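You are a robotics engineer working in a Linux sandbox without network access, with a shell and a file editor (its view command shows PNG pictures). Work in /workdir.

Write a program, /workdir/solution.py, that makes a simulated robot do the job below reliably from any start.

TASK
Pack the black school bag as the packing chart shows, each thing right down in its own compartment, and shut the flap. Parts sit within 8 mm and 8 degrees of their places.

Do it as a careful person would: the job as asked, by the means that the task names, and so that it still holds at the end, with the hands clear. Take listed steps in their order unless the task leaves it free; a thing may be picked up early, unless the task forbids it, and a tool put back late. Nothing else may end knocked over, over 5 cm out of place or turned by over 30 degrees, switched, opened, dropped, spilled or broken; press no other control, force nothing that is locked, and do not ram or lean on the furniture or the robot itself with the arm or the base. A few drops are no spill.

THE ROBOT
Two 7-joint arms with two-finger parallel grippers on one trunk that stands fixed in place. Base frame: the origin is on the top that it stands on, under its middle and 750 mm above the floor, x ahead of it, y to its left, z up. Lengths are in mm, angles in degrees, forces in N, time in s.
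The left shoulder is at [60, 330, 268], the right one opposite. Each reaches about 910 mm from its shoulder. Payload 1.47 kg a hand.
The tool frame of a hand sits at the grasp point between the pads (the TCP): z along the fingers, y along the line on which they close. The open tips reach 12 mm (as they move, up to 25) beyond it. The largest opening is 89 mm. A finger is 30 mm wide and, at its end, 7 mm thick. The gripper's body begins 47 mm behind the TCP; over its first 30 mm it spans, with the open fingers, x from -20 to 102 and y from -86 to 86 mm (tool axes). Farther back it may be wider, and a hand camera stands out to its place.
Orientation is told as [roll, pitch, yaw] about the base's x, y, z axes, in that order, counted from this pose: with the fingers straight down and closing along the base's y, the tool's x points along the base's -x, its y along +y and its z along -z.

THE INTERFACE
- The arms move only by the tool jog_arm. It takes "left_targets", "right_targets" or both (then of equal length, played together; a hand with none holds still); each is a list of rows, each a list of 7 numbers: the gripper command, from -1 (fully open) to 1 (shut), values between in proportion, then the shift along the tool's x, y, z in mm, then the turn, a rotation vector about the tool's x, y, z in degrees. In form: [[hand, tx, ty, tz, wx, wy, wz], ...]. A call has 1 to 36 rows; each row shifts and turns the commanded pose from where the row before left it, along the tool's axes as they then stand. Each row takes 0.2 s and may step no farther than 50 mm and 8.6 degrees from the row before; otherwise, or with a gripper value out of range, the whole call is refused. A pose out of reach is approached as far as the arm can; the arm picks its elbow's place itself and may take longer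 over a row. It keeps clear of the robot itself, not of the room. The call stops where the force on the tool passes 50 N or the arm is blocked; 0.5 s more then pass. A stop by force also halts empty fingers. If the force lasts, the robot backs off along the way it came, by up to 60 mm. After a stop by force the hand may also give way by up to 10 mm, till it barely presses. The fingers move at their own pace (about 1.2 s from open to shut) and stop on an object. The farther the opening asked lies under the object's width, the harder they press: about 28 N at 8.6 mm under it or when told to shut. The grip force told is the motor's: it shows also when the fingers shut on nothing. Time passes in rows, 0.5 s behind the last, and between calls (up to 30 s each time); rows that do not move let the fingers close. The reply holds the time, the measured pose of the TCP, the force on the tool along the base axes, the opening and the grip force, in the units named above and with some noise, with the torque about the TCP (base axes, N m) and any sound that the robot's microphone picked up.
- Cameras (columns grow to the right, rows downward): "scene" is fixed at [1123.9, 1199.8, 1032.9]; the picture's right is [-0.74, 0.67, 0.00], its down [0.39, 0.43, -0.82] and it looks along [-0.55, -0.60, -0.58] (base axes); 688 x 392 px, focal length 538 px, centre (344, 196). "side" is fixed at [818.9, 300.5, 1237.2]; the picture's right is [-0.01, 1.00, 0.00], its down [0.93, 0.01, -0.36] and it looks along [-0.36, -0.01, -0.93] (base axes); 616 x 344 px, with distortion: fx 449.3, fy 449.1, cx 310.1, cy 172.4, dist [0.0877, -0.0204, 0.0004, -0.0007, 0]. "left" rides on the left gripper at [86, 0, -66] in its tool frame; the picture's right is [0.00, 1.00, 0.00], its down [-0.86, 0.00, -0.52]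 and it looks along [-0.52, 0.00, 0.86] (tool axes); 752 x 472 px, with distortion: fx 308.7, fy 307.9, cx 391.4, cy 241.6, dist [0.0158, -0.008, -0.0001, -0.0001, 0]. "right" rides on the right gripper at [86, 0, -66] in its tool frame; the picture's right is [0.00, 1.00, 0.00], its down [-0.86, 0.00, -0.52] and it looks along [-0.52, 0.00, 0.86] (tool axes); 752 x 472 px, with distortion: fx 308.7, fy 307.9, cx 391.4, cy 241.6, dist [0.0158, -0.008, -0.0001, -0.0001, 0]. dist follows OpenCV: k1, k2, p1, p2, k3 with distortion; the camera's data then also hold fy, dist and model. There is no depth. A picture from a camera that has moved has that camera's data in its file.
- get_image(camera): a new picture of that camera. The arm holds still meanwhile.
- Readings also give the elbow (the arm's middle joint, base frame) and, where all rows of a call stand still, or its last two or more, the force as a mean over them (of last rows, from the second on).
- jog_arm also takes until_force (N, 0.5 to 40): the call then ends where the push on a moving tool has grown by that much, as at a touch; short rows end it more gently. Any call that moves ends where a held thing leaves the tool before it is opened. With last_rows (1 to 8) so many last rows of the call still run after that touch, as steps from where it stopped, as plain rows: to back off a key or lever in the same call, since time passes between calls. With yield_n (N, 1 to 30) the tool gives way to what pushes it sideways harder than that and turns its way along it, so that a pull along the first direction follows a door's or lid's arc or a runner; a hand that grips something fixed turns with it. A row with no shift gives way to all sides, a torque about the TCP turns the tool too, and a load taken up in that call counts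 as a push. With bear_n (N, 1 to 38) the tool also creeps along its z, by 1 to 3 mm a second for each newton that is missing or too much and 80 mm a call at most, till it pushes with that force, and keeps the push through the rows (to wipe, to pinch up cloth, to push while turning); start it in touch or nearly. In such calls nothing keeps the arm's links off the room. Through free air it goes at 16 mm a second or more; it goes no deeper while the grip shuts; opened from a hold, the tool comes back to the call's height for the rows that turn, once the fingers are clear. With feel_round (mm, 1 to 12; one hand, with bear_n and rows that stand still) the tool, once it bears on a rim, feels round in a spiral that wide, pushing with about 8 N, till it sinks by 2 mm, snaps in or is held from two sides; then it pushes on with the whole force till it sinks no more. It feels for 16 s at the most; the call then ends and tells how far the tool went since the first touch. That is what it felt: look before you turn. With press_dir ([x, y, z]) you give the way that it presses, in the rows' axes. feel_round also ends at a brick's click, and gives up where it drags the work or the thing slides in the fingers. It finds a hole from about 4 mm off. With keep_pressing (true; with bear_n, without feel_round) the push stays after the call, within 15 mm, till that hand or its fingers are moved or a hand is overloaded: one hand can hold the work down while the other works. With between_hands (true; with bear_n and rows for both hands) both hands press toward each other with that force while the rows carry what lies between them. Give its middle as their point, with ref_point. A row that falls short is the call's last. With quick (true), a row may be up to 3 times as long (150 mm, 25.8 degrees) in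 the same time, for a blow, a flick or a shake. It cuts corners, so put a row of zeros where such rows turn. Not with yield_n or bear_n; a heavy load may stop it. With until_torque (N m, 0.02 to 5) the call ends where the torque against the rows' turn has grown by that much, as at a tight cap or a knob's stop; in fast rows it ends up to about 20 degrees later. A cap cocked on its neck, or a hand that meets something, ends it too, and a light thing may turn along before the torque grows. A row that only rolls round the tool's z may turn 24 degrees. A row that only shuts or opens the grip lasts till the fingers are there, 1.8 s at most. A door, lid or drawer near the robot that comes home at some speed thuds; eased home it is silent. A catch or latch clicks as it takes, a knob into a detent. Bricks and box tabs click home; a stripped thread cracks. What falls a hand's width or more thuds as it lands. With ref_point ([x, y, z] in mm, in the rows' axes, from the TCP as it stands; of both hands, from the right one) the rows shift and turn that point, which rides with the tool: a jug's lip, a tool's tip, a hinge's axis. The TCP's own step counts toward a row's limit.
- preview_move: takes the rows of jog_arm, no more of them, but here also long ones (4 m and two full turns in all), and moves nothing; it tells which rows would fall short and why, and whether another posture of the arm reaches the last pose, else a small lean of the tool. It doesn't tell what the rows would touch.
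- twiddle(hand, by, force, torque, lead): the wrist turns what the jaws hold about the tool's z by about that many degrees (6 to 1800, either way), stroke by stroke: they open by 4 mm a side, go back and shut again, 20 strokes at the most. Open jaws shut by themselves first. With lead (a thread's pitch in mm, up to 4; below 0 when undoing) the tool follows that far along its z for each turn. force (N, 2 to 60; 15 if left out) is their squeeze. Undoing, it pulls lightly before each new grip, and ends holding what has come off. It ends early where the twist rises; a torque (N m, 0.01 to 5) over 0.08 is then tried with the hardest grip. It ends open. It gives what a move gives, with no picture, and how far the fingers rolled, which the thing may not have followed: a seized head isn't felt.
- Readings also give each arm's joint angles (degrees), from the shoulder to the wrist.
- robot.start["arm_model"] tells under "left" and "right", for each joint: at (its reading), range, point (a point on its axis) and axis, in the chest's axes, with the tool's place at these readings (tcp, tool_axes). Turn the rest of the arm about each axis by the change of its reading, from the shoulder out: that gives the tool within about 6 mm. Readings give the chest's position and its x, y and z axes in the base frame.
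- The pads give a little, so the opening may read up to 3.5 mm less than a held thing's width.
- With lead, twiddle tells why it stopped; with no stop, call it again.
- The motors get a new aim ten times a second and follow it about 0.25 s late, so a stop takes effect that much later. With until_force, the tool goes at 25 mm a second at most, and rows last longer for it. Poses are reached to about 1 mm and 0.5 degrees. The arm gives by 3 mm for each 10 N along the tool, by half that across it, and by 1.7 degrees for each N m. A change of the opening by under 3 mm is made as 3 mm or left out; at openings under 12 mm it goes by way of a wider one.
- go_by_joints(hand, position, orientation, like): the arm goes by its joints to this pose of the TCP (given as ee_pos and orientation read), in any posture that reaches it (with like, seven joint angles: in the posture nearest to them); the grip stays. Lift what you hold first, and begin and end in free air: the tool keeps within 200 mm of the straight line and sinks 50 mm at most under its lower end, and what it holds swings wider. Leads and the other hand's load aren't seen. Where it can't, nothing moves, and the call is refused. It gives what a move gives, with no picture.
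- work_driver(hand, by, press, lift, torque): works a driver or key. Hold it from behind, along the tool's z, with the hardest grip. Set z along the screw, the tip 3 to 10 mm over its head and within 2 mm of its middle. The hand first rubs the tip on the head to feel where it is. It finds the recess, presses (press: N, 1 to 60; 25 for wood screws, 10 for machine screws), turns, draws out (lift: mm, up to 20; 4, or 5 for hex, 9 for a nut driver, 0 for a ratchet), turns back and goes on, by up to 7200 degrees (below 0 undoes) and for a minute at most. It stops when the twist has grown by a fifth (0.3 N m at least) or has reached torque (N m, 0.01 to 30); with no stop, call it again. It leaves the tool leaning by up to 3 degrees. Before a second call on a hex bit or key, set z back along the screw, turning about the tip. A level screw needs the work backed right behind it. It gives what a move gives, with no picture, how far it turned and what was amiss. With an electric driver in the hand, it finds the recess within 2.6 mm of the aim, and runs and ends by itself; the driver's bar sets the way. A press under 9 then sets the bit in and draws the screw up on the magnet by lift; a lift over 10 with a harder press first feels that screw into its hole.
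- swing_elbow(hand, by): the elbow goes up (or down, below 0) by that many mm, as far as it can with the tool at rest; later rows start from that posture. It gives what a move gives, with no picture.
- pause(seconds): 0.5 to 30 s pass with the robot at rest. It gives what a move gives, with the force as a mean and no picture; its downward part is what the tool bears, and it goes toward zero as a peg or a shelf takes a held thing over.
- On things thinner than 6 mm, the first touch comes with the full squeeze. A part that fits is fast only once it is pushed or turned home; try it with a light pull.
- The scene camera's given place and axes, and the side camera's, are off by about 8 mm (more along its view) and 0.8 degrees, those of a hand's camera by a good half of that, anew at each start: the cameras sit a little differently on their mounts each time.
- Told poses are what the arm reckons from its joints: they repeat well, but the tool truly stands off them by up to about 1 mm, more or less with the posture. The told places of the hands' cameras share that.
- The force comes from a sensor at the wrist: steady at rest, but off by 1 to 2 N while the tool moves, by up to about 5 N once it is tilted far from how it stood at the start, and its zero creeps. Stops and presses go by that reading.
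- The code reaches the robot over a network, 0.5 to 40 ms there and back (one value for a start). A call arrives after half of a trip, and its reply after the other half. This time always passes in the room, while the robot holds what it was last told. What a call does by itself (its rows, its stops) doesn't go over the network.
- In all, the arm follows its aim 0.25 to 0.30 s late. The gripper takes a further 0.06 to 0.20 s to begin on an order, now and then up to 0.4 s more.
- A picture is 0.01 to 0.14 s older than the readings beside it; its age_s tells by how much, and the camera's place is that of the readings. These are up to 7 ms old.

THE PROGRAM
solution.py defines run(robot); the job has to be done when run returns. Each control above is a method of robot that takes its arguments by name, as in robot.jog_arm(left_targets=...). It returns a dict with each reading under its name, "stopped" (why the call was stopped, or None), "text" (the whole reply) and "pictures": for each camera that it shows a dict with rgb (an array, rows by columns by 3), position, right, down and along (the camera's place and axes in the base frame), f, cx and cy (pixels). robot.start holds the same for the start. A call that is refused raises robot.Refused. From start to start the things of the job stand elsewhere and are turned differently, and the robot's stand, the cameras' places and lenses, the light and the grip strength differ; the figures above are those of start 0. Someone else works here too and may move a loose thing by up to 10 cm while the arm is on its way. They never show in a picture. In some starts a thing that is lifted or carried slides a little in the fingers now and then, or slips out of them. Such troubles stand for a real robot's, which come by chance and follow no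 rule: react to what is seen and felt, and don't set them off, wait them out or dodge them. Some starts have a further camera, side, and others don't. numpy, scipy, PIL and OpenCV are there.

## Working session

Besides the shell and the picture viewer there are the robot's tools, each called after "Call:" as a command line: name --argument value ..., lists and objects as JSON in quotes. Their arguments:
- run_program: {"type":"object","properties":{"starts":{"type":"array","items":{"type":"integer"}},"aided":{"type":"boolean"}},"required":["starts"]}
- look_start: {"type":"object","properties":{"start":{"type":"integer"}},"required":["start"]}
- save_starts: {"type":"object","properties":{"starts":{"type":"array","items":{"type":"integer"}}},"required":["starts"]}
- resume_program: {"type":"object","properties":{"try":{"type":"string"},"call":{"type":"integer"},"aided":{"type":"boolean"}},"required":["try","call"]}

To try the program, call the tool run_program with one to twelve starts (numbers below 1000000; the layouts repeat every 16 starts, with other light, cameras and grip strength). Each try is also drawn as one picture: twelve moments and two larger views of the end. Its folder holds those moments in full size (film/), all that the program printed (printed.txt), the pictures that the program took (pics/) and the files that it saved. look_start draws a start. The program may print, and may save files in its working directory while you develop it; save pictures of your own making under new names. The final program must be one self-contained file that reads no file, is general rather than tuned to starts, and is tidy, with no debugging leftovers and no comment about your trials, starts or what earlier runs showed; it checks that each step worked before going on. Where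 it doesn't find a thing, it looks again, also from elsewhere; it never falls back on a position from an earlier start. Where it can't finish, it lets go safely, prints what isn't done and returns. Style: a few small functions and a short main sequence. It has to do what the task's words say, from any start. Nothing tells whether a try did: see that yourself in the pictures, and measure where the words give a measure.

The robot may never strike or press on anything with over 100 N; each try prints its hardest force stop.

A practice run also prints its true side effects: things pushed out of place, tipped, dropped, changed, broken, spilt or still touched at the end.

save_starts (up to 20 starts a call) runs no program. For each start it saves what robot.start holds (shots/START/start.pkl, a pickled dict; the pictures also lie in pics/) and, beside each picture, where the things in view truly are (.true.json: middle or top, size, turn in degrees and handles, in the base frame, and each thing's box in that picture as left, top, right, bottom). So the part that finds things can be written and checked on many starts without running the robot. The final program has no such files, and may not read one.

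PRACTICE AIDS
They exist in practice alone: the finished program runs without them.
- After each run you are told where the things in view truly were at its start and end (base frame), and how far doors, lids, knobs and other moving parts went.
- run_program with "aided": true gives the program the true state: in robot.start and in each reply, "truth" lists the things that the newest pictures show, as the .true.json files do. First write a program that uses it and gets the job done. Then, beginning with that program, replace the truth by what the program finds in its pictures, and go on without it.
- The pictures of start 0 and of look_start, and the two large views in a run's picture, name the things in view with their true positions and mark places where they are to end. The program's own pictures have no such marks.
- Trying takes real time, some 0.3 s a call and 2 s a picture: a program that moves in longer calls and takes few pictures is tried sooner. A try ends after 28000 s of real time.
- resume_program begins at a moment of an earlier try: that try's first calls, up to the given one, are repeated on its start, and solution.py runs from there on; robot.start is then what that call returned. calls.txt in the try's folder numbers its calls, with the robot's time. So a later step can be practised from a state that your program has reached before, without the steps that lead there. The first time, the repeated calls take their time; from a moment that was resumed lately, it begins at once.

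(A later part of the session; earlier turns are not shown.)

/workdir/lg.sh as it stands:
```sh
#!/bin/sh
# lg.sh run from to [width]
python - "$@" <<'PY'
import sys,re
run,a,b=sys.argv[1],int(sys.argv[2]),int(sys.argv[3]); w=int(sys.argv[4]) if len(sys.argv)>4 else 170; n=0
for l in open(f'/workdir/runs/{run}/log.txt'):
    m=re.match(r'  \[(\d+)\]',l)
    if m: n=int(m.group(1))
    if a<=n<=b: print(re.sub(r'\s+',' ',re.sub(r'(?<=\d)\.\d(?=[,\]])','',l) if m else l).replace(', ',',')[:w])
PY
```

Call:
run_program --starts '[33,35,36,38,39,40,41,42,44,45,46,47]' --aided true

```text
start 33: the program ran to its end; ended at 533 s after 319 calls; force stops 0; side effects: none; picture: runs/020_start33/film.png
truly, at the start (base frame, mm): school bag middle [329.0, 214.0, 87.0], turned 88.0 degrees; frosted document case middle [276.0, -94.0, 89.0], turned 78.0 degrees; white magazine middle [323.0, -104.0, 86.0], turned 78.0 degrees; beige reading book middle [369.0, -114.0, 83.0], turned 78.0 degrees; green exercise book middle [416.0, -124.0, 80.0], turned 78.0 degrees; red dictionary middle [361.0, 490.0, 54.0], turned 93.0 degrees; small pencil tin middle [463.0, -134.0, 88.0], turned 78.0 degrees; small teal flask middle [292.0, 559.0, 82.0], turned 93.0 degrees; flowered pencil case middle [441.0, 503.0, 20.0], turned -177.0 degrees; school bag flap middle [191.0, 219.0, 240.0], turned to 150.0 degrees (shut 0.0, open 150.0); book rack middle [369.0, -114.0, 28.0], turned 78.0 degrees; school things tray middle [375.0, 506.0, 6.0], turned 93.0 degrees
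truly, at the end (base frame, mm): school bag middle [329.0, 214.0, 87.0], turned 88.0 degrees; frosted document case middle [285.0, 184.0, 87.0], turned 88.0 degrees; white magazine middle [306.0, 182.0, 84.0], turned 88.0 degrees; beige reading book middle [328.0, 182.0, 81.0], turned 88.0 degrees; green exercise book middle [351.0, 181.0, 78.0], turned 88.0 degrees; red dictionary middle [382.0, 134.0, 90.0], turned 88.0 degrees; small pencil tin middle [388.0, 255.0, 86.0], turned 88.0 degrees; small teal flask middle [309.0, 335.0, 84.0], turned 151.0 degrees; flowered pencil case middle [407.0, 717.0, 16.0], turned -170.0 degrees; school things tray middle [375.0, 506.0, 6.0], turned 93.0 degrees; school bag flap middle [191.0, 219.0, 240.0], turned to 150.0 degrees (shut 0.0, open 150.0); blue plug middle [386.0, 953.0, 6.0], turned -90.0 degrees; yellow plug middle [428.0, 983.0, 6.0], turned -90.0 degrees; packing chart middle [36.0, 632.0, 133.0], turned 77.0 degrees; book rack middle [369.0, -114.0, 28.0], turned 78.0 degrees
truly, parts that move: school bag flap turns from 0 (shut) to 150 (open) degrees: 150 at the start, 150 to 150 on the way, 150 at the end
[109] pack: the flowered pencil case is not in the fingers | [136] pack: the flowered pencil case does not stand | [141] pack: the left arm finds no free way | [187] pack: the green exercise book is not in the fingers | [309] pack: the left arm finds no free way | [314] pack: the left arm finds no free way | [319] pack: the left arm finds no free way | [319] Not done: the flap is open, and not packed are: flowered pencil case cpu 104

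start 35: the program ran to its end; ended at 524 s after 310 calls; force stops 0; side effects: none; picture: runs/020_start35/film.png
truly, at the start (base frame, mm): school bag middle [349.0, 210.0, 87.0], turned 85.0 degrees; frosted document case middle [284.0, -143.0, 89.0], turned 99.0 degrees; white magazine middle [331.0, -136.0, 86.0], turned 99.0 degrees; beige reading book middle [379.0, -128.0, 83.0], turned 99.0 degrees; green exercise book middle [426.0, -121.0, 80.0], turned 99.0 degrees; red dictionary middle [338.0, 507.0, 54.0], turned 97.0 degrees; small pencil tin middle [473.0, -113.0, 88.0], turned 99.0 degrees; small teal flask middle [265.0, 572.0, 82.0], turned 97.0 degrees; flowered pencil case middle [417.0, 525.0, 20.0], turned -173.0 degrees; school bag flap middle [211.0, 222.0, 240.0], turned to 150.0 degrees (shut 0.0, open 150.0); school things tray middle [351.0, 524.0, 6.0], turned 97.0 degrees; book rack middle [379.0, -128.0, 28.0], turned 99.0 degrees
truly, at the end (base frame, mm): school bag middle [349.0, 210.0, 87.0], turned 85.0 degrees; frosted document case middle [301.0, 181.0, 87.0], turned 85.0 degrees; white magazine middle [324.0, 179.0, 84.0], turned 85.0 degrees; beige reading book middle [345.0, 178.0, 81.0], turned 85.0 degrees; green exercise book middle [368.0, 175.0, 78.0], turned 85.0 degrees; red dictionary middle [397.0, 127.0, 90.0], turned 85.0 degrees; small pencil tin middle [409.0, 248.0, 86.0], turned 85.0 degrees; small teal flask middle [334.0, 333.0, 84.0], turned 23.0 degrees; flowered pencil case middle [390.0, 326.0, 85.0], turned 85.0 degrees; school bag flap middle [389.0, 206.0, 162.0], turned to -0.0 degrees (shut 0.0, open 150.0); book rack middle [379.0, -128.0, 28.0], turned 99.0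 degrees; school things tray middle [351.0, 524.0, 6.0], turned 97.0 degrees
truly, parts that move: school bag flap turns from 0 (shut) to 150 (open) degrees: 150 at the start, -0 to 150 on the way, -0 at the end
[273] pack: the document case is not in the fingers | [310] Done. cpu 89

start 36: the program ran to its end; ended at 508 s after 295 calls; force stops 0; side effects: none; picture: runs/020_start36/film.png
truly, at the start (base frame, mm): school bag middle [306.0, 202.0, 87.0], turned 78.0 degrees; frosted document case middle [274.0, -124.0, 89.0], turned 85.0 degrees; white magazine middle [322.0, -128.0, 86.0], turned 85.0 degrees; beige reading book middle [370.0, -132.0, 83.0], turned 85.0 degrees; green exercise book middle [418.0, -136.0, 80.0], turned 85.0 degrees; red dictionary middle [360.0, 500.0, 54.0], turned 90.0 degrees; small pencil tin middle [465.0, -139.0, 88.0], turned 85.0 degrees; small teal flask middle [295.0, 573.0, 82.0], turned 90.0 degrees; flowered pencil case middle [440.0, 509.0, 20.0], turned 180.0 degrees; school bag flap middle [171.0, 231.0, 240.0], turned to 150.0 degrees (shut 0.0, open 150.0); book rack middle [370.0, -132.0, 28.0], turned 85.0 degrees
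truly, at the end (base frame, mm): school bag middle [306.0, 202.0, 87.0], turned 78.0 degrees; frosted document case middle [255.0, 180.0, 87.0], turned 78.0 degrees; white magazine middle [277.0, 174.0, 84.0], turned 78.0 degrees; beige reading book middle [299.0, 168.0, 81.0], turned 78.0 degrees; green exercise book middle [322.0, 166.0, 78.0], turned 78.0 degrees; red dictionary middle [345.0, 114.0, 90.0], turned 78.0 degrees; small pencil tin middle [368.0, 231.0, 86.0], turned 78.0 degrees; small teal flask middle [306.0, 323.0, 84.0], turned 122.0 degrees; flowered pencil case middle [361.0, 313.0, 85.0], turned 78.0 degrees; school bag flap middle [346.0, 193.0, 162.0], turned to -0.0 degrees (shut 0.0, open 150.0); book rack middle [370.0, -132.0, 28.0], turned 86.0 degrees; school things tray middle [375.0, 515.0, 6.0], turned 90.0 degrees
truly, parts that move: school bag flap turns from 0 (shut) to 150 (open) degrees: 150 at the start, -0 to 150 on the way, -0 at the end
[295] Done. cpu 104

start 38: the program ran to its end; ended at 488 s after 294 calls; force stops 0; side effects: none; picture: runs/020_start38/film.png
truly, at the start (base frame, mm): school bag middle [329.0, 211.0, 87.0], turned 89.0 degrees; frosted document case middle [282.0, -138.0, 89.0], turned 96.0 degrees; white magazine middle [330.0, -133.0, 86.0], turned 96.0 degrees; beige reading book middle [378.0, -128.0, 83.0], turned 96.0 degrees; green exercise book middle [426.0, -123.0, 80.0], turned 96.0 degrees; red dictionary middle [344.0, 498.0, 54.0], turned 98.0 degrees; small pencil tin middle [473.0, -118.0, 88.0], turned 96.0 degrees; small teal flask middle [269.0, 561.0, 82.0], turned 98.0 degrees; flowered pencil case middle [422.0, 519.0, 20.0], turned -172.0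 degrees; school bag flap middle [191.0, 213.0, 240.0], turned to 150.0 degrees (shut 0.0, open 150.0); school things tray middle [357.0, 515.0, 6.0], turned 98.0 degrees; book rack middle [378.0, -128.0, 28.0], turned 96.0 degrees
truly, at the end (base frame, mm): school bag middle [329.0, 211.0, 87.0], turned 89.0 degrees; frosted document case middle [284.0, 180.0, 87.0], turned 89.0 degrees; white magazine middle [308.0, 178.0, 84.0], turned 89.0 degrees; beige reading book middle [328.0, 178.0, 81.0], turned 89.0 degrees; green exercise book middle [351.0, 179.0, 78.0], turned 89.0 degrees; red dictionary middle [383.0, 132.0, 90.0], turned 89.0 degrees; small pencil tin middle [386.0, 250.0, 86.0], turned 89.0 degrees; small teal flask middle [306.0, 331.0, 84.0], turned 134.0 degrees; flowered pencil case middle [364.0, 331.0, 85.0], turned 89.0 degrees; school bag flap middle [369.0, 210.0, 162.0], turned to -0.0 degrees (shut 0.0, open 150.0); book rack middle [378.0, -128.0, 28.0], turned 96.0 degrees; school things tray middle [357.0, 515.0, 6.0], turned 98.0 degrees
truly, parts that move: school bag flap turns from 0 (shut) to 150 (open) degrees: 150 at the start, -0 to 150 on the way, -0 at the end
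[294] Done. cpu 83

start 39: the program ran to its end; ended at 934 s after 559 calls; force stops 0; side effects: none; picture: runs/020_start39/film.png
truly, at the start (base frame, mm): school bag middle [336.0, 214.0, 87.0], turned 89.0 degrees; frosted document case middle [276.0, -139.0, 89.0], turned 103.0 degrees; white magazine middle [323.0, -129.0, 86.0], turned 103.0 degrees; beige reading book middle [370.0, -118.0, 83.0], turned 103.0 degrees; green exercise book middle [417.0, -108.0, 80.0], turned 103.0 degrees; red dictionary middle [357.0, 490.0, 54.0], turned 94.0 degrees; small pencil tin middle [464.0, -97.0, 88.0], turned 103.0 degrees; small teal flask middle [288.0, 559.0, 82.0], turned 94.0 degrees; flowered pencil case middle [436.0, 504.0, 20.0], turned -176.0 degrees; school bag flap middle [198.0, 217.0, 240.0], turned to 150.0 degrees (shut 0.0, open 150.0); school things tray middle [371.0, 506.0, 6.0], turned 94.0 degrees; book rack middle [370.0, -118.0, 28.0], turned 103.0 degrees
truly, at the end (base frame, mm): school bag middle [336.0, 214.0, 87.0], turned 89.0 degrees; frosted document case middle [358.0, -72.0, 64.0], turned 103.0 degrees; white magazine middle [313.0, 183.0, 84.0], turned 89.0 degrees; beige reading book middle [334.0, 183.0, 81.0], turned 88.0 degrees; green exercise book middle [358.0, 182.0, 78.0], turned 88.0 degrees; red dictionary middle [387.0, 136.0, 90.0], turned 89.0 degrees; small pencil tin middle [392.0, 255.0, 86.0], turned 88.0 degrees; small teal flask middle [314.0, 337.0, 84.0], turned 138.0 degrees; flowered pencil case middle [370.0, 334.0, 85.0], turned 90.0 degrees; school bag flap middle [198.0, 217.0, 240.0], turned to 150.0 degrees (shut 0.0, open 150.0); book rack middle [370.0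, -118.0, 28.0], turned 103.0 degrees; school things tray middle [371.0, 506.0, 6.0], turned 94.0 degrees
truly, parts that move: school bag flap turns from 0 (shut) to 150 (open) degrees: 150 at the start, 150 to 150 on the way, 150 at the end
[274] pack: the document case is not in the fingers | [337] pack: the document case was not found | [390] pack: the document case was not found | [443] pack: the document case was not found | [506] pack: the document case was not found | [559] pack: the document case was not found | [559] Not done: the flap is open, and not packed are: document case cpu 196

start 40: the program ran to its end; ended at 532 s after 324 calls; force stops 0; side effects: none; picture: runs/020_start40/film.png
truly, at the start (base frame, mm): school bag middle [341.0, 187.0, 87.0], turned 91.0 degrees; frosted document case middle [253.0, -129.0, 89.0], turned 81.0 degrees; white magazine middle [300.0, -137.0, 86.0], turned 81.0 degrees; beige reading book middle [347.0, -144.0, 83.0], turned 81.0 degrees; green exercise book middle [395.0, -152.0, 80.0], turned 81.0 degrees; red dictionary middle [357.0, 500.0, 54.0], turned 88.0 degrees; small pencil tin middle [442.0, -160.0, 88.0], turned 81.0 degrees; small teal flask middle [294.0, 575.0, 82.0], turned 88.0 degrees; flowered pencil case middle [437.0, 506.0, 20.0], turned 178.0 degrees; school bag flap middle [203.0, 185.0, 240.0], turned to 150.0 degrees (shut 0.0, open 150.0); book rack middle [347.0, -144.0, 28.0], turned 81.0 degrees; school things tray middle [372.0, 514.0, 6.0], turned 88.0 degrees
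truly, at the end (base frame, mm): school bag middle [341.0, 187.0, 87.0], turned 91.0 degrees; frosted document case middle [298.0, 155.0, 87.0], turned 91.0 degrees; white magazine middle [319.0, 155.0, 84.0], turned 91.0 degrees; beige reading book middle [343.0, 156.0, 81.0], turned 90.0 degrees; green exercise book middle [364.0, 156.0, 78.0], turned 91.0 degrees; red dictionary middle [396.0, 109.0, 90.0], turned 90.0 degrees; small pencil tin middle [397.0, 231.0, 86.0], turned 90.0 degrees; small teal flask middle [315.0, 307.0, 84.0], turned 153.0 degrees; flowered pencil case middle [371.0, 309.0, 85.0], turned 91.0 degrees; school bag flap middle [382.0, 188.0, 162.0], turned to -0.0 degrees (shut 0.0, open 150.0); book rack middle [347.0, -144.0, 28.0], turned 81.0 degrees; school things tray middle [372.0, 514.0, 6.0], turned 88.0 degrees
truly, parts that move: school bag flap turns from 0 (shut) to 150 (open) degrees: 150 at the start, -0 to 150 on the way, -0 at the end
[101] pack: the flowered pencil case is not where it was seen | [287] pack: the document case is not in the fingers | [324] Done. cpu 86

start 41: the program ran to its end; ended at 512 s after 293 calls; force stops 0; side effects: none; picture: runs/020_start41/film.png
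truly, at the start (base frame, mm): school bag middle [332.0, 223.0, 87.0], turned 84.0 degrees; frosted document case middle [284.0, -132.0, 89.0], turned 99.0 degrees; white magazine middle [332.0, -125.0, 86.0], turned 99.0 degrees; beige reading book middle [379.0, -118.0, 83.0], turned 99.0 degrees; green exercise book middle [427.0, -111.0, 80.0], turned 99.0 degrees; red dictionary middle [350.0, 507.0, 54.0], turned 88.0 degrees; small pencil tin middle [474.0, -103.0, 88.0], turned 99.0 degrees; small teal flask middle [287.0, 582.0, 82.0], turned 88.0 degrees; flowered pencil case middle [430.0, 513.0, 20.0], turned 178.0 degrees; school bag flap middle [194.0, 237.0, 240.0], turned to 150.0 degrees (shut 0.0, open 150.0); school things tray middle [365.0, 521.0, 6.0], turned 88.0 degrees; book rack middle [379.0, -118.0, 28.0], turned 99.0 degrees
truly, at the end (base frame, mm): school bag middle [332.0, 223.0, 87.0], turned 84.0 degrees; frosted document case middle [284.0, 194.0, 87.0], turned 84.0 degrees; white magazine middle [305.0, 192.0, 84.0], turned 84.0 degrees; beige reading book middle [327.0, 191.0, 81.0], turned 84.0 degrees; green exercise book middle [351.0, 188.0, 78.0], turned 84.0 degrees; red dictionary middle [379.0, 141.0, 90.0], turned 84.0 degrees; small pencil tin middle [391.0, 261.0, 86.0], turned 84.0 degrees; small teal flask middle [319.0, 345.0, 84.0], turned 165.0 degrees; flowered pencil case middle [373.0, 341.0, 85.0], turned 84.0 degrees; school bag flap middle [372.0, 220.0, 162.0], turned to -0.0 degrees (shut 0.0, open 150.0); book rack middle [379.0, -118.0, 28.0], turned 99.0 degrees; school things tray middle [365.0, 521.0, 6.0], turned 88.0 degrees
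truly, parts that move: school bag flap turns from 0 (shut) to 150 (open) degrees: 150 at the start, -0 to 150 on the way, -0 at the end
[293] Done. cpu 118

start 42: the program ran to its end; ended at 507 s after 294 calls; force stops 0; side effects: none; picture: runs/020_start42/film.png
truly, at the start (base frame, mm): school bag middle [345.0, 197.0, 87.0], turned 83.0 degrees; frosted document case middle [273.0, -118.0, 89.0], turned 88.0 degrees; white magazine middle [321.0, -119.0, 86.0], turned 88.0 degrees; beige reading book middle [369.0, -121.0, 83.0], turned 88.0 degrees; green exercise book middle [417.0, -123.0, 80.0], turned 88.0 degrees; red dictionary middle [358.0, 494.0, 54.0], turned 87.0 degrees; small pencil tin middle [465.0, -124.0, 88.0], turned 88.0 degrees; small teal flask middle [297.0, 570.0, 82.0], turned 87.0 degrees; flowered pencil case middle [438.0, 499.0, 20.0], turned 177.0 degrees; school bag flap middle [208.0, 215.0, 240.0], turned to 150.0 degrees (shut 0.0, open 150.0); book rack middle [369.0, -121.0, 28.0], turned 88.0 degrees; school things tray middle [374.0, 508.0, 6.0], turned 87.0 degrees
truly, at the end (base frame, mm): school bag middle [345.0, 197.0, 87.0], turned 83.0 degrees; frosted document case middle [297.0, 170.0, 87.0], turned 83.0 degrees; white magazine middle [318.0, 166.0, 84.0], turned 83.0 degrees; beige reading book middle [341.0, 166.0, 81.0], turned 82.0 degrees; green exercise book middle [364.0, 162.0, 78.0], turned 83.0 degrees; red dictionary middle [391.0, 113.0, 90.0], turned 83.0 degrees; small pencil tin middle [406.0, 230.0, 86.0], turned 83.0 degrees; small teal flask middle [333.0, 320.0, 84.0], turned 127.0 degrees; flowered pencil case middle [390.0, 312.0, 85.0], turned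 83.0 degrees; school bag flap middle [385.0, 192.0, 162.0], turned to -0.0 degrees (shut 0.0, open 150.0); book rack middle [369.0, -121.0, 28.0], turned 88.0 degrees; school things tray middle [374.0, 508.0, 6.0], turned 87.0 degrees
truly, parts that move: school bag flap turns from 0 (shut) to 150 (open) degrees: 150 at the start, -0 to 150 on the way, -0 at the end
[294] Done. cpu 84

start 44: the program ran to its end; ended at 536 s after 326 calls; force stops 0; side effects: none; picture: runs/020_start44/film.png
truly, at the start (base frame, mm): school bag middle [351.0, 198.0, 87.0], turned 103.0 degrees; frosted document case middle [278.0, -123.0, 89.0], turned 80.0 degrees; white magazine middle [325.0, -131.0, 86.0], turned 80.0 degrees; beige reading book middle [372.0, -139.0, 83.0], turned 80.0 degrees; green exercise book middle [419.0, -148.0, 80.0], turned 80.0 degrees; red dictionary middle [360.0, 506.0, 54.0], turned 94.0 degrees; small pencil tin middle [467.0, -156.0, 88.0], turned 80.0 degrees; small teal flask middle [290.0, 574.0, 82.0], turned 94.0 degrees; flowered pencil case middle [439.0, 520.0, 20.0], turned -176.0 degrees; school bag flap middle [217.0, 165.0, 240.0], turned to 150.0 degrees (shut 0.0, open 150.0); book rack middle [372.0, -139.0, 28.0], turned 80.0 degrees
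truly, at the end (base frame, mm): school bag middle [381.0, 197.0, 87.0], turned 104.0 degrees; frosted document case middle [347.0, 155.0, 87.0], turned 104.0 degrees; white magazine middle [369.0, 161.0, 84.0], turned 104.0 degrees; beige reading book middle [389.0, 165.0, 81.0], turned 104.0 degrees; green exercise book middle [411.0, 171.0, 78.0], turned 104.0 degrees; red dictionary middle [454.0, 134.0, 90.0], turned 104.0 degrees; small pencil tin middle [426.0, 251.0, 86.0], turned 104.0 degrees; small teal flask middle [330.0, 306.0, 84.0], turned 166.0 degrees; flowered pencil case middle [382.0, 321.0, 85.0], turned -76.0 degrees; school bag flap middle [420.0, 206.0, 162.0], turned to -0.0 degrees (shut 0.0, open 150.0); book rack middle [372.0, -139.0, 28.0], turned 80.0 degrees; school things tray middle [374.0, 522.0, 6.0], turned 94.0 degrees
truly, parts that move: school bag flap turns from 0 (shut) to 150 (open) degrees: 150 at the start, -0 to 150 on the way, -0 at the end
[326] Done. cpu 90

start 45: the program ran to its end; ended at 496 s after 294 calls; force stops 0; side effects: none; picture: runs/020_start45/film.png
truly, at the start (base frame, mm): school bag middle [357.0, 215.0, 87.0], turned 90.0 degrees; frosted document case middle [289.0, -154.0, 89.0], turned 106.0 degrees; white magazine middle [335.0, -141.0, 86.0], turned 106.0 degrees; beige reading book middle [381.0, -128.0, 83.0], turned 106.0 degrees; green exercise book middle [427.0, -114.0, 80.0], turned 106.0 degrees; red dictionary middle [351.0, 492.0, 54.0], turned 86.0 degrees; small pencil tin middle [473.0, -101.0, 88.0], turned 106.0 degrees; small teal flask middle [290.0, 569.0, 82.0], turned 86.0 degrees; flowered pencil case middle [431.0, 496.0, 20.0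], turned 176.0 degrees; school bag flap middle [219.0, 216.0, 240.0], turned to 150.0 degrees (shut 0.0, open 150.0); book rack middle [381.0, -128.0, 28.0], turned 106.0 degrees
truly, at the end (base frame, mm): school bag middle [357.0, 215.0, 87.0], turned 90.0 degrees; frosted document case middle [312.0, 183.0, 87.0], turned 90.0 degrees; white magazine middle [335.0, 181.0, 84.0], turned 90.0 degrees; beige reading book middle [356.0, 182.0, 81.0], turned 90.0 degrees; green exercise book middle [379.0, 183.0, 78.0], turned 90.0 degrees; red dictionary middle [412.0, 135.0, 90.0], turned 90.0 degrees; small pencil tin middle [412.0, 256.0, 86.0], turned 90.0 degrees; small teal flask middle [333.0, 333.0, 84.0], turned 139.0 degrees; flowered pencil case middle [387.0, 333.0, 85.0], turned 89.0 degrees; school bag flap middle [397.0, 215.0, 162.0], turned to -0.0 degrees (shut 0.0, open 150.0); book rack middle [381.0, -128.0, 28.0], turned 106.0 degrees; school things tray middle [367.0, 506.0, 6.0], turned 86.0 degrees
truly, parts that move: school bag flap turns from 0 (shut) to 150 (open) degrees: 150 at the start, -0 to 150 on the way, -0 at the end
[294] Done. cpu 81

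start 46: the program ran to its end; ended at 515 s after 305 calls; force stops 0; side effects: none; picture: runs/020_start46/film.png
truly, at the start (base frame, mm): school bag middle [359.0, 199.0, 87.0], turned 103.0 degrees; frosted document case middle [278.0, -139.0, 89.0], turned 90.0 degrees; white magazine middle [326.0, -139.0, 86.0], turned 90.0 degrees; beige reading book middle [374.0, -139.0, 83.0], turned 90.0 degrees; green exercise book middle [422.0, -140.0, 80.0], turned 90.0 degrees; red dictionary middle [347.0, 509.0, 54.0], turned 86.0 degrees; small pencil tin middle [470.0, -140.0, 88.0], turned 90.0 degrees; small teal flask middle [287.0, 586.0, 82.0], turned 86.0 degrees; flowered pencil case middle [427.0, 512.0, 20.0], turned 176.0 degrees; school bag flap middle [225.0, 167.0, 240.0], turned to 150.0 degrees (shut 0.0, open 150.0); book rack middle [374.0, -139.0, 28.0], turned 90.0 degrees; school things tray middle [363.0, 523.0, 6.0], turned 86.0 degrees
truly, at the end (base frame, mm): school bag middle [359.0, 200.0, 87.0], turned 103.0 degrees; frosted document case middle [324.0, 158.0, 87.0], turned 104.0 degrees; white magazine middle [344.0, 163.0, 84.0], turned 104.0 degrees; beige reading book middle [368.0, 167.0, 81.0], turned 104.0 degrees; green exercise book middle [388.0, 173.0, 78.0], turned 103.0 degrees; red dictionary middle [430.0, 137.0, 90.0], turned 104.0 degrees; small pencil tin middle [405.0, 254.0, 86.0], turned 104.0 degrees; small teal flask middle [306.0, 310.0, 84.0], turned 77.0 degrees; flowered pencil case middle [360.0, 322.0, 85.0], turned 104.0 degrees; school bag flap middle [399.0, 209.0, 162.0], turned to -0.0 degrees (shut 0.0, open 150.0); book rack middle [374.0, -139.0, 28.0], turned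 90.0 degrees; school things tray middle [363.0, 523.0, 6.0], turned 86.0 degrees
truly, parts that move: school bag flap turns from 0 (shut) to 150 (open) degrees: 150 at the start, -0 to 150 on the way, -0 at the end
[100] pack: the flowered pencil case is not where it was seen | [305] Done. cpu 79

start 47: the program ran to its end; ended at 504 s after 294 calls; force stops 0; side effects: none; picture: runs/020_start47/film.png
truly, at the start (base frame, mm): school bag middle [353.0, 216.0, 87.0], turned 82.0 degrees; frosted document case middle [278.0, -139.0, 89.0], turned 87.0 degrees; white magazine middle [326.0, -141.0, 86.0], turned 87.0 degrees; beige reading book middle [374.0, -144.0, 83.0], turned 87.0 degrees; green exercise book middle [422.0, -146.0, 80.0], turned 87.0 degrees; red dictionary middle [360.0, 500.0, 54.0], turned 90.0 degrees; small pencil tin middle [470.0, -149.0, 88.0], turned 87.0 degrees; small teal flask middle [295.0, 573.0, 82.0], turned 90.0 degrees; flowered pencil case middle [440.0, 509.0, 20.0], turned -180.0 degrees; school bag flap middle [216.0, 234.0, 240.0], turned to 150.0 degrees (shut 0.0, open 150.0); book rack middle [374.0, -144.0, 28.0], turned 87.0 degrees; school things tray middle [375.0, 515.0, 6.0], turned 90.0 degrees
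truly, at the end (base frame, mm): school bag middle [353.0, 216.0, 87.0], turned 82.0 degrees; frosted document case middle [305.0, 190.0, 87.0], turned 83.0 degrees; white magazine middle [326.0, 184.0, 84.0], turned 83.0 degrees; beige reading book middle [349.0, 183.0, 81.0], turned 82.0 degrees; green exercise book middle [371.0, 180.0, 78.0], turned 82.0 degrees; red dictionary middle [398.0, 131.0, 90.0], turned 82.0 degrees; small pencil tin middle [415.0, 247.0, 86.0], turned 83.0 degrees; small teal flask middle [343.0, 338.0, 84.0], turned 159.0 degrees; flowered pencil case middle [399.0, 329.0, 85.0], turned 83.0 degrees; school bag flap middle [393.0, 210.0, 162.0], turned to -0.0 degrees (shut 0.0, open 150.0); book rack middle [374.0, -144.0, 28.0], turned 87.0 degrees; school things tray middle [375.0, 515.0, 6.0], turned 90.0 degrees
truly, parts that move: school bag flap turns from 0 (shut) to 150 (open) degrees: 150 at the start, -0 to 150 on the way, -0 at the end
[294] Done. cpu 85
```

```bash
cd /workdir && ./lg.sh 020_start33 104 141 150 | grep -vE 'follow|jog_ R|go_b R' | cut -c1-150; echo; ./lg.sh 020_start39 268 284 190;  ./lg.sh 020_start44 120 150 150 | grep -E 'recog|regard'
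```

```text
 [104] 186.3 jog_ L [436,564,35] [0,18,93] F[0,-1,-0] gap 74.0 q[0,27,-40,122,40,56,-154] 
 [105] 188.2 jog_ L [436,564,35] [0,18,93] F[0,-1,-0] gap 54.0 q[0,27,-40,122,40,56,-154] 
 T flowered pencil case -> [434.0,585.0,25.0] -174.0 86 
 [106] 190.6 jog_ L [436,563,242] [-0,18,93] F[0,-0,0] gap 13.2 q[6,3,-46,111,17,78,-132] ['stopped in row 9 (left hand): the held thing left the tool
 [107] 192.3 jog_ L [436,563,242] [-0,18,93] F[0,-0,0] gap 61.6 q[6,3,-46,111,17,78,-132] 
 [108] 193.4 jog_ L [435,582,299] [-0,18,93] F[-0,-1,0] gap 61.2 q[3,5,-47,101,17,88,-132] 
 [109] 194.6 jog_ L [434,581,400] [-0,18,93] F[-0,-1,-0] gap 61.2 q[0,8,-47,81,20,105,-130] 
!! pack: the flowered pencil case is not in the fingers 
 [110] 195.9 jog_ L [434,581,400] [-0,18,93] F[-0,-1,0] gap 88.8 q[0,8,-47,81,20,105,-130] 
 [111] 198.8 go_b L [449,504,212] [-0,-1,180] F[-0,-0,-0] gap 88.8 q[2,-6,-25,126,-4,62,-21] 
 [113] 201.7 go_b L [439,470,209] [0,11,-89] F[0,0,0] gap 88.8 q[-13,-13,-2,135,-14,56,83] 
recognise flowered pencil case True 0.48 [432.6 587.5 22. ] [-74.9 65.3 75. ] ['112:0.56','114:0.48'] err [-1.4 2.5 -3. ] yaw -174.0 tilt 86 
 [115] 209.5 go_b L [425,642,171] [0,6,98] F[-0,-0,0] gap 88.8 q[18,19,-66,115,25,64,-142] 
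 [116] 210.6 jog_ L [425,642,171] [0,6,98] F[-0,-0,0] gap 74.0 q[18,19,-66,115,25,64,-142] 
 [118] 211.9 jog_ L [425,644,85] [0,6,97] F[0,-0,-0] gap 74.0 q[10,29,-57,119,36,55,-150] 
 [120] 214.6 jog_ L [426,643,40] [0,6,97] F[-0,-0,0] gap 74.0 q[5,33,-51,119,41,51,-154] 
 [121] 216.5 jog_ L [426,643,40] [0,6,97] F[-0,-0,0] gap 54.0 q[5,33,-51,119,41,50,-154] 
 T flowered pencil case -> [432.0,584.0,317.0] -173.0 87 
 [122] 219.4 jog_ L [424,641,332] [0,7,97] F[-0,-0,-1] gap 54.0 q[21,10,-70,95,14,87,-133] 
 T flowered pencil case -> [428.0,631.0,281.0] -150.0 5 
 [123] 222.3 go_b L [436,615,339] [-0,-83,120] F[-0,2,-0] gap 54.0 q[16,14,-25,111,-67,101,-54] 
 T flowered pencil case -> [428.0,631.0,140.0] -150.0 5 
 [124] 223.9 jog_ L [436,615,199] [-0,-83,120] F[-0,2,-0] gap 54.0 q[13,29,-23,114,-61,91,-40] 
regard flowered pencil case slide [ 0.7 -0.2 -4.6 -0.1 -4.8 -0. ] err [-1.4 1.8 -1. ] yaw -150.0 tilt 5 bag err [ 0.6 0.3 -0. ] yaw 88.0 tilt 0 
 T flowered pencil case -> [429.0,630.0,100.0] -150.0 1 
 [127] 226.2 jog_ L [434,619,160] [0,-78,120] F[-0,2,-0] gap 54.0 q[11,31,-22,114,-59,85,-38] 
 T flowered pencil case -> [428.0,630.0,90.0] -150.0 1 
 [128] 228.3 jog_ L [433,618,150] [-0,-78,120] F[-0,1,0] gap 54.0 q[10,32,-22,114,-59,84,-37] ['stopped in row 8 (left hand): the force on the tool ch
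 T flowered pencil case -> [407.0,720.0,21.0] -170.0 87 
 [129] 229.4 jog_ L [433,618,150] [-0,-78,120] F[-0,1,0] gap 72.4 q[10,32,-22,114,-59,84,-37] 
 T flowered pencil case -> [407.0,717.0,16.0] -170.0 90 
 [130] 230.8 jog_ L [463,568,162] [-0,-78,120] F[-0,2,0] gap 72.0 q[14,34,-19,108,-54,91,-39] 
 [131] 232.4 jog_ L [463,568,330] [0,-78,120] F[-0,2,0] gap 72.4 q[17,17,-21,104,-60,104,-54] 
 [132] 233.6 jog_ L [463,568,330] [-0,-78,120] F[-0,2,0] gap 88.8 q[17,17,-21,104,-60,104,-54] 
 [133] 235.5 go_b L [435,631,342] [-0,-1,-179] F[-0,-0,0] gap 88.8 q[-6,2,-33,96,0,84,-39] 
 [135] 238.3 go_b L [426,597,340] [0,12,-90] F[0,0,0] gap 88.8 q[-6,-11,-22,112,-16,74,65] 
recognise flowered pencil case True 0.44 [408.3 713.9 20.1] [-77.1 63.8 77.2] ['134:0.41','136:0.45'] err [ 1.3 -3.1 4.1] yaw -170.0 tilt 90 
!! pack: the flowered pencil case does not stand 
 [137] 240.8 jog_ L [426,597,340] [0,12,-90] F[0,0,0] gap 88.8 q[-6,-11,-22,112,-15,74,65] 
 [138] 243.9 go_b L [417,714,214] [0,-2,-180] F[-0,0,-0] gap 88.8 q[1,20,-54,103,16,67,-58] 
 [140] 247.0 go_b L [409,679,211] [0,12,-90] F[-0,0,-0] gap 88.8 q[11,0,-53,122,-12,50,55] 
recognise flowered pencil case True 0.46 [408.1 715.4 18.3] [-77. 63.9 77. ] ['139:0.43','141:0.44'] err [ 1.1 -1.6 2.3] yaw -170.0 tilt 90 
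!! pack: the left arm finds no free way 

 [268] 454.9 jog_ R [275,-140,171] [0,-0,-78] F[0,-0,-0] gap 37.6 q[86,-44,-42,155,-31,65,-34] 
 [269] 456.2 jog_ R [275,-140,171] [0,-0,-78] F[0,-0,-0] gap 18.0 q[86,-44,-42,155,-31,65,-34] 
 T frosted document case -> [276.0,-140.0,149.0] 102.0 0 
 [270] 457.6 jog_ R [275,-140,231] [0,-0,-78] F[0,0,-2] gap 18.0 q[87,-48,-36,147,-27,76,-34] 
 T frosted document case -> [359.0,-72.0,65.0] 103.0 90 
 [271] 460.0 jog_ R [286,18,366] [0,-0,-92] F[0,-0,-0] gap 0.0 q[94,-14,-32,107,-8,86,-24] ['stopped in row 10 (right hand): the held thing left the tool; the commanded pose is now th','hear
 [272] 461.3 jog_ R [286,18,366] [0,-0,-92] F[0,-0,-0] gap 26.0 q[94,-14,-32,107,-8,86,-24] 
 [273] 462.5 jog_ R [285,18,427] [0,0,-92] F[0,-0,-0] gap 26.0 q[93,-11,-31,94,-6,96,-26] 
 [274] 463.3 jog_ R [285,18,427] [0,-0,-92] F[0,-0,-0] gap 26.0 q[93,-11,-31,94,-6,96,-26] 
!! pack: the document case is not in the fingers 
 [275] 464.8 jog_ R [285,18,426] [0,-0,-92] F[0,-0,-0] gap 88.8 q[93,-11,-31,94,-6,96,-26] 
 [276] 466.9 go_b R [284,-140,342] [-0,-2,-179] F[0,0,-0] gap 88.8 q[37,-34,1,129,2,87,38] 
 [278] 469.7 go_b R [275,-106,339] [0,11,90] F[0,-0,-0] gap 88.8 q[48,-25,3,122,-6,92,141] 
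recognise document case False 0.3 [ 275.6 -140.6 146.2] [-0.2 -0.1 11.8] ['277:0.14','279:0.16'] err [-82.4 -68.6 82.2] yaw 103.0 tilt 90 
 [280] 475.6 go_b R [464,73,378] [0,-42,130] F[0,-0,-0] gap 88.8 q[29,22,-1,72,42,95,78] 
 [281] 476.4 jog_ L [474,345,378] [0,-42,-134] F[-0,-0,-0] gap 88.8 q[-12,18,-6,73,25,125,36] 
 [282] 478.4 go_b L [419,520,352] [0,-1,179] F[-0,-0,-0] gap 88.8 q[-4,-13,-21,109,-5,85,-23] 
 [284] 481.0 go_b L [379,497,354] [-0,12,-89] F[-0,-0,-0] gap 88.8 q[-20,-27,0,123,-12,79,72] 
recognise document case False 0.3 [ 275.6 -140.6 146.2] [-0.2 -0.1 11.8] ['283:0.00','285:0.00'] err [-82.4 -68.6 82.2] yaw 103.0 tilt 90 
recognise flowered pencil case True 0.69 [438.5 521.2 19. ] [-72.5 67.1 72.8] ['122:0.73','124:0.66'] err [-0.5 1.2 -1. ] yaw -176.0 tilt 90 
follow regard flowered pencil case 0.73 [434.8 566.3 141. ] [ -0.3 -0.1 135. ] ['135:0.66','136:0.64'] err [-1.2 2.3 5. ] yaw -135.0 tilt 0 
regard flowered pencil case slide [ 0.6 0.2 -2.7 -0.2 0. -0. ] err [-1.2 2.3 5. ] yaw -135.0 tilt 0 bag err [-0.2 0.3 0. ] yaw 104.0 tilt 0 
recognise flowered pencil case True 0.64 [437.1 565.1 83.3] [ 0.2 0.1 -46.8] ['144:0.80','146:0.74'] err [0.1 1.1 0.3] yaw -135.0 tilt 0 
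```

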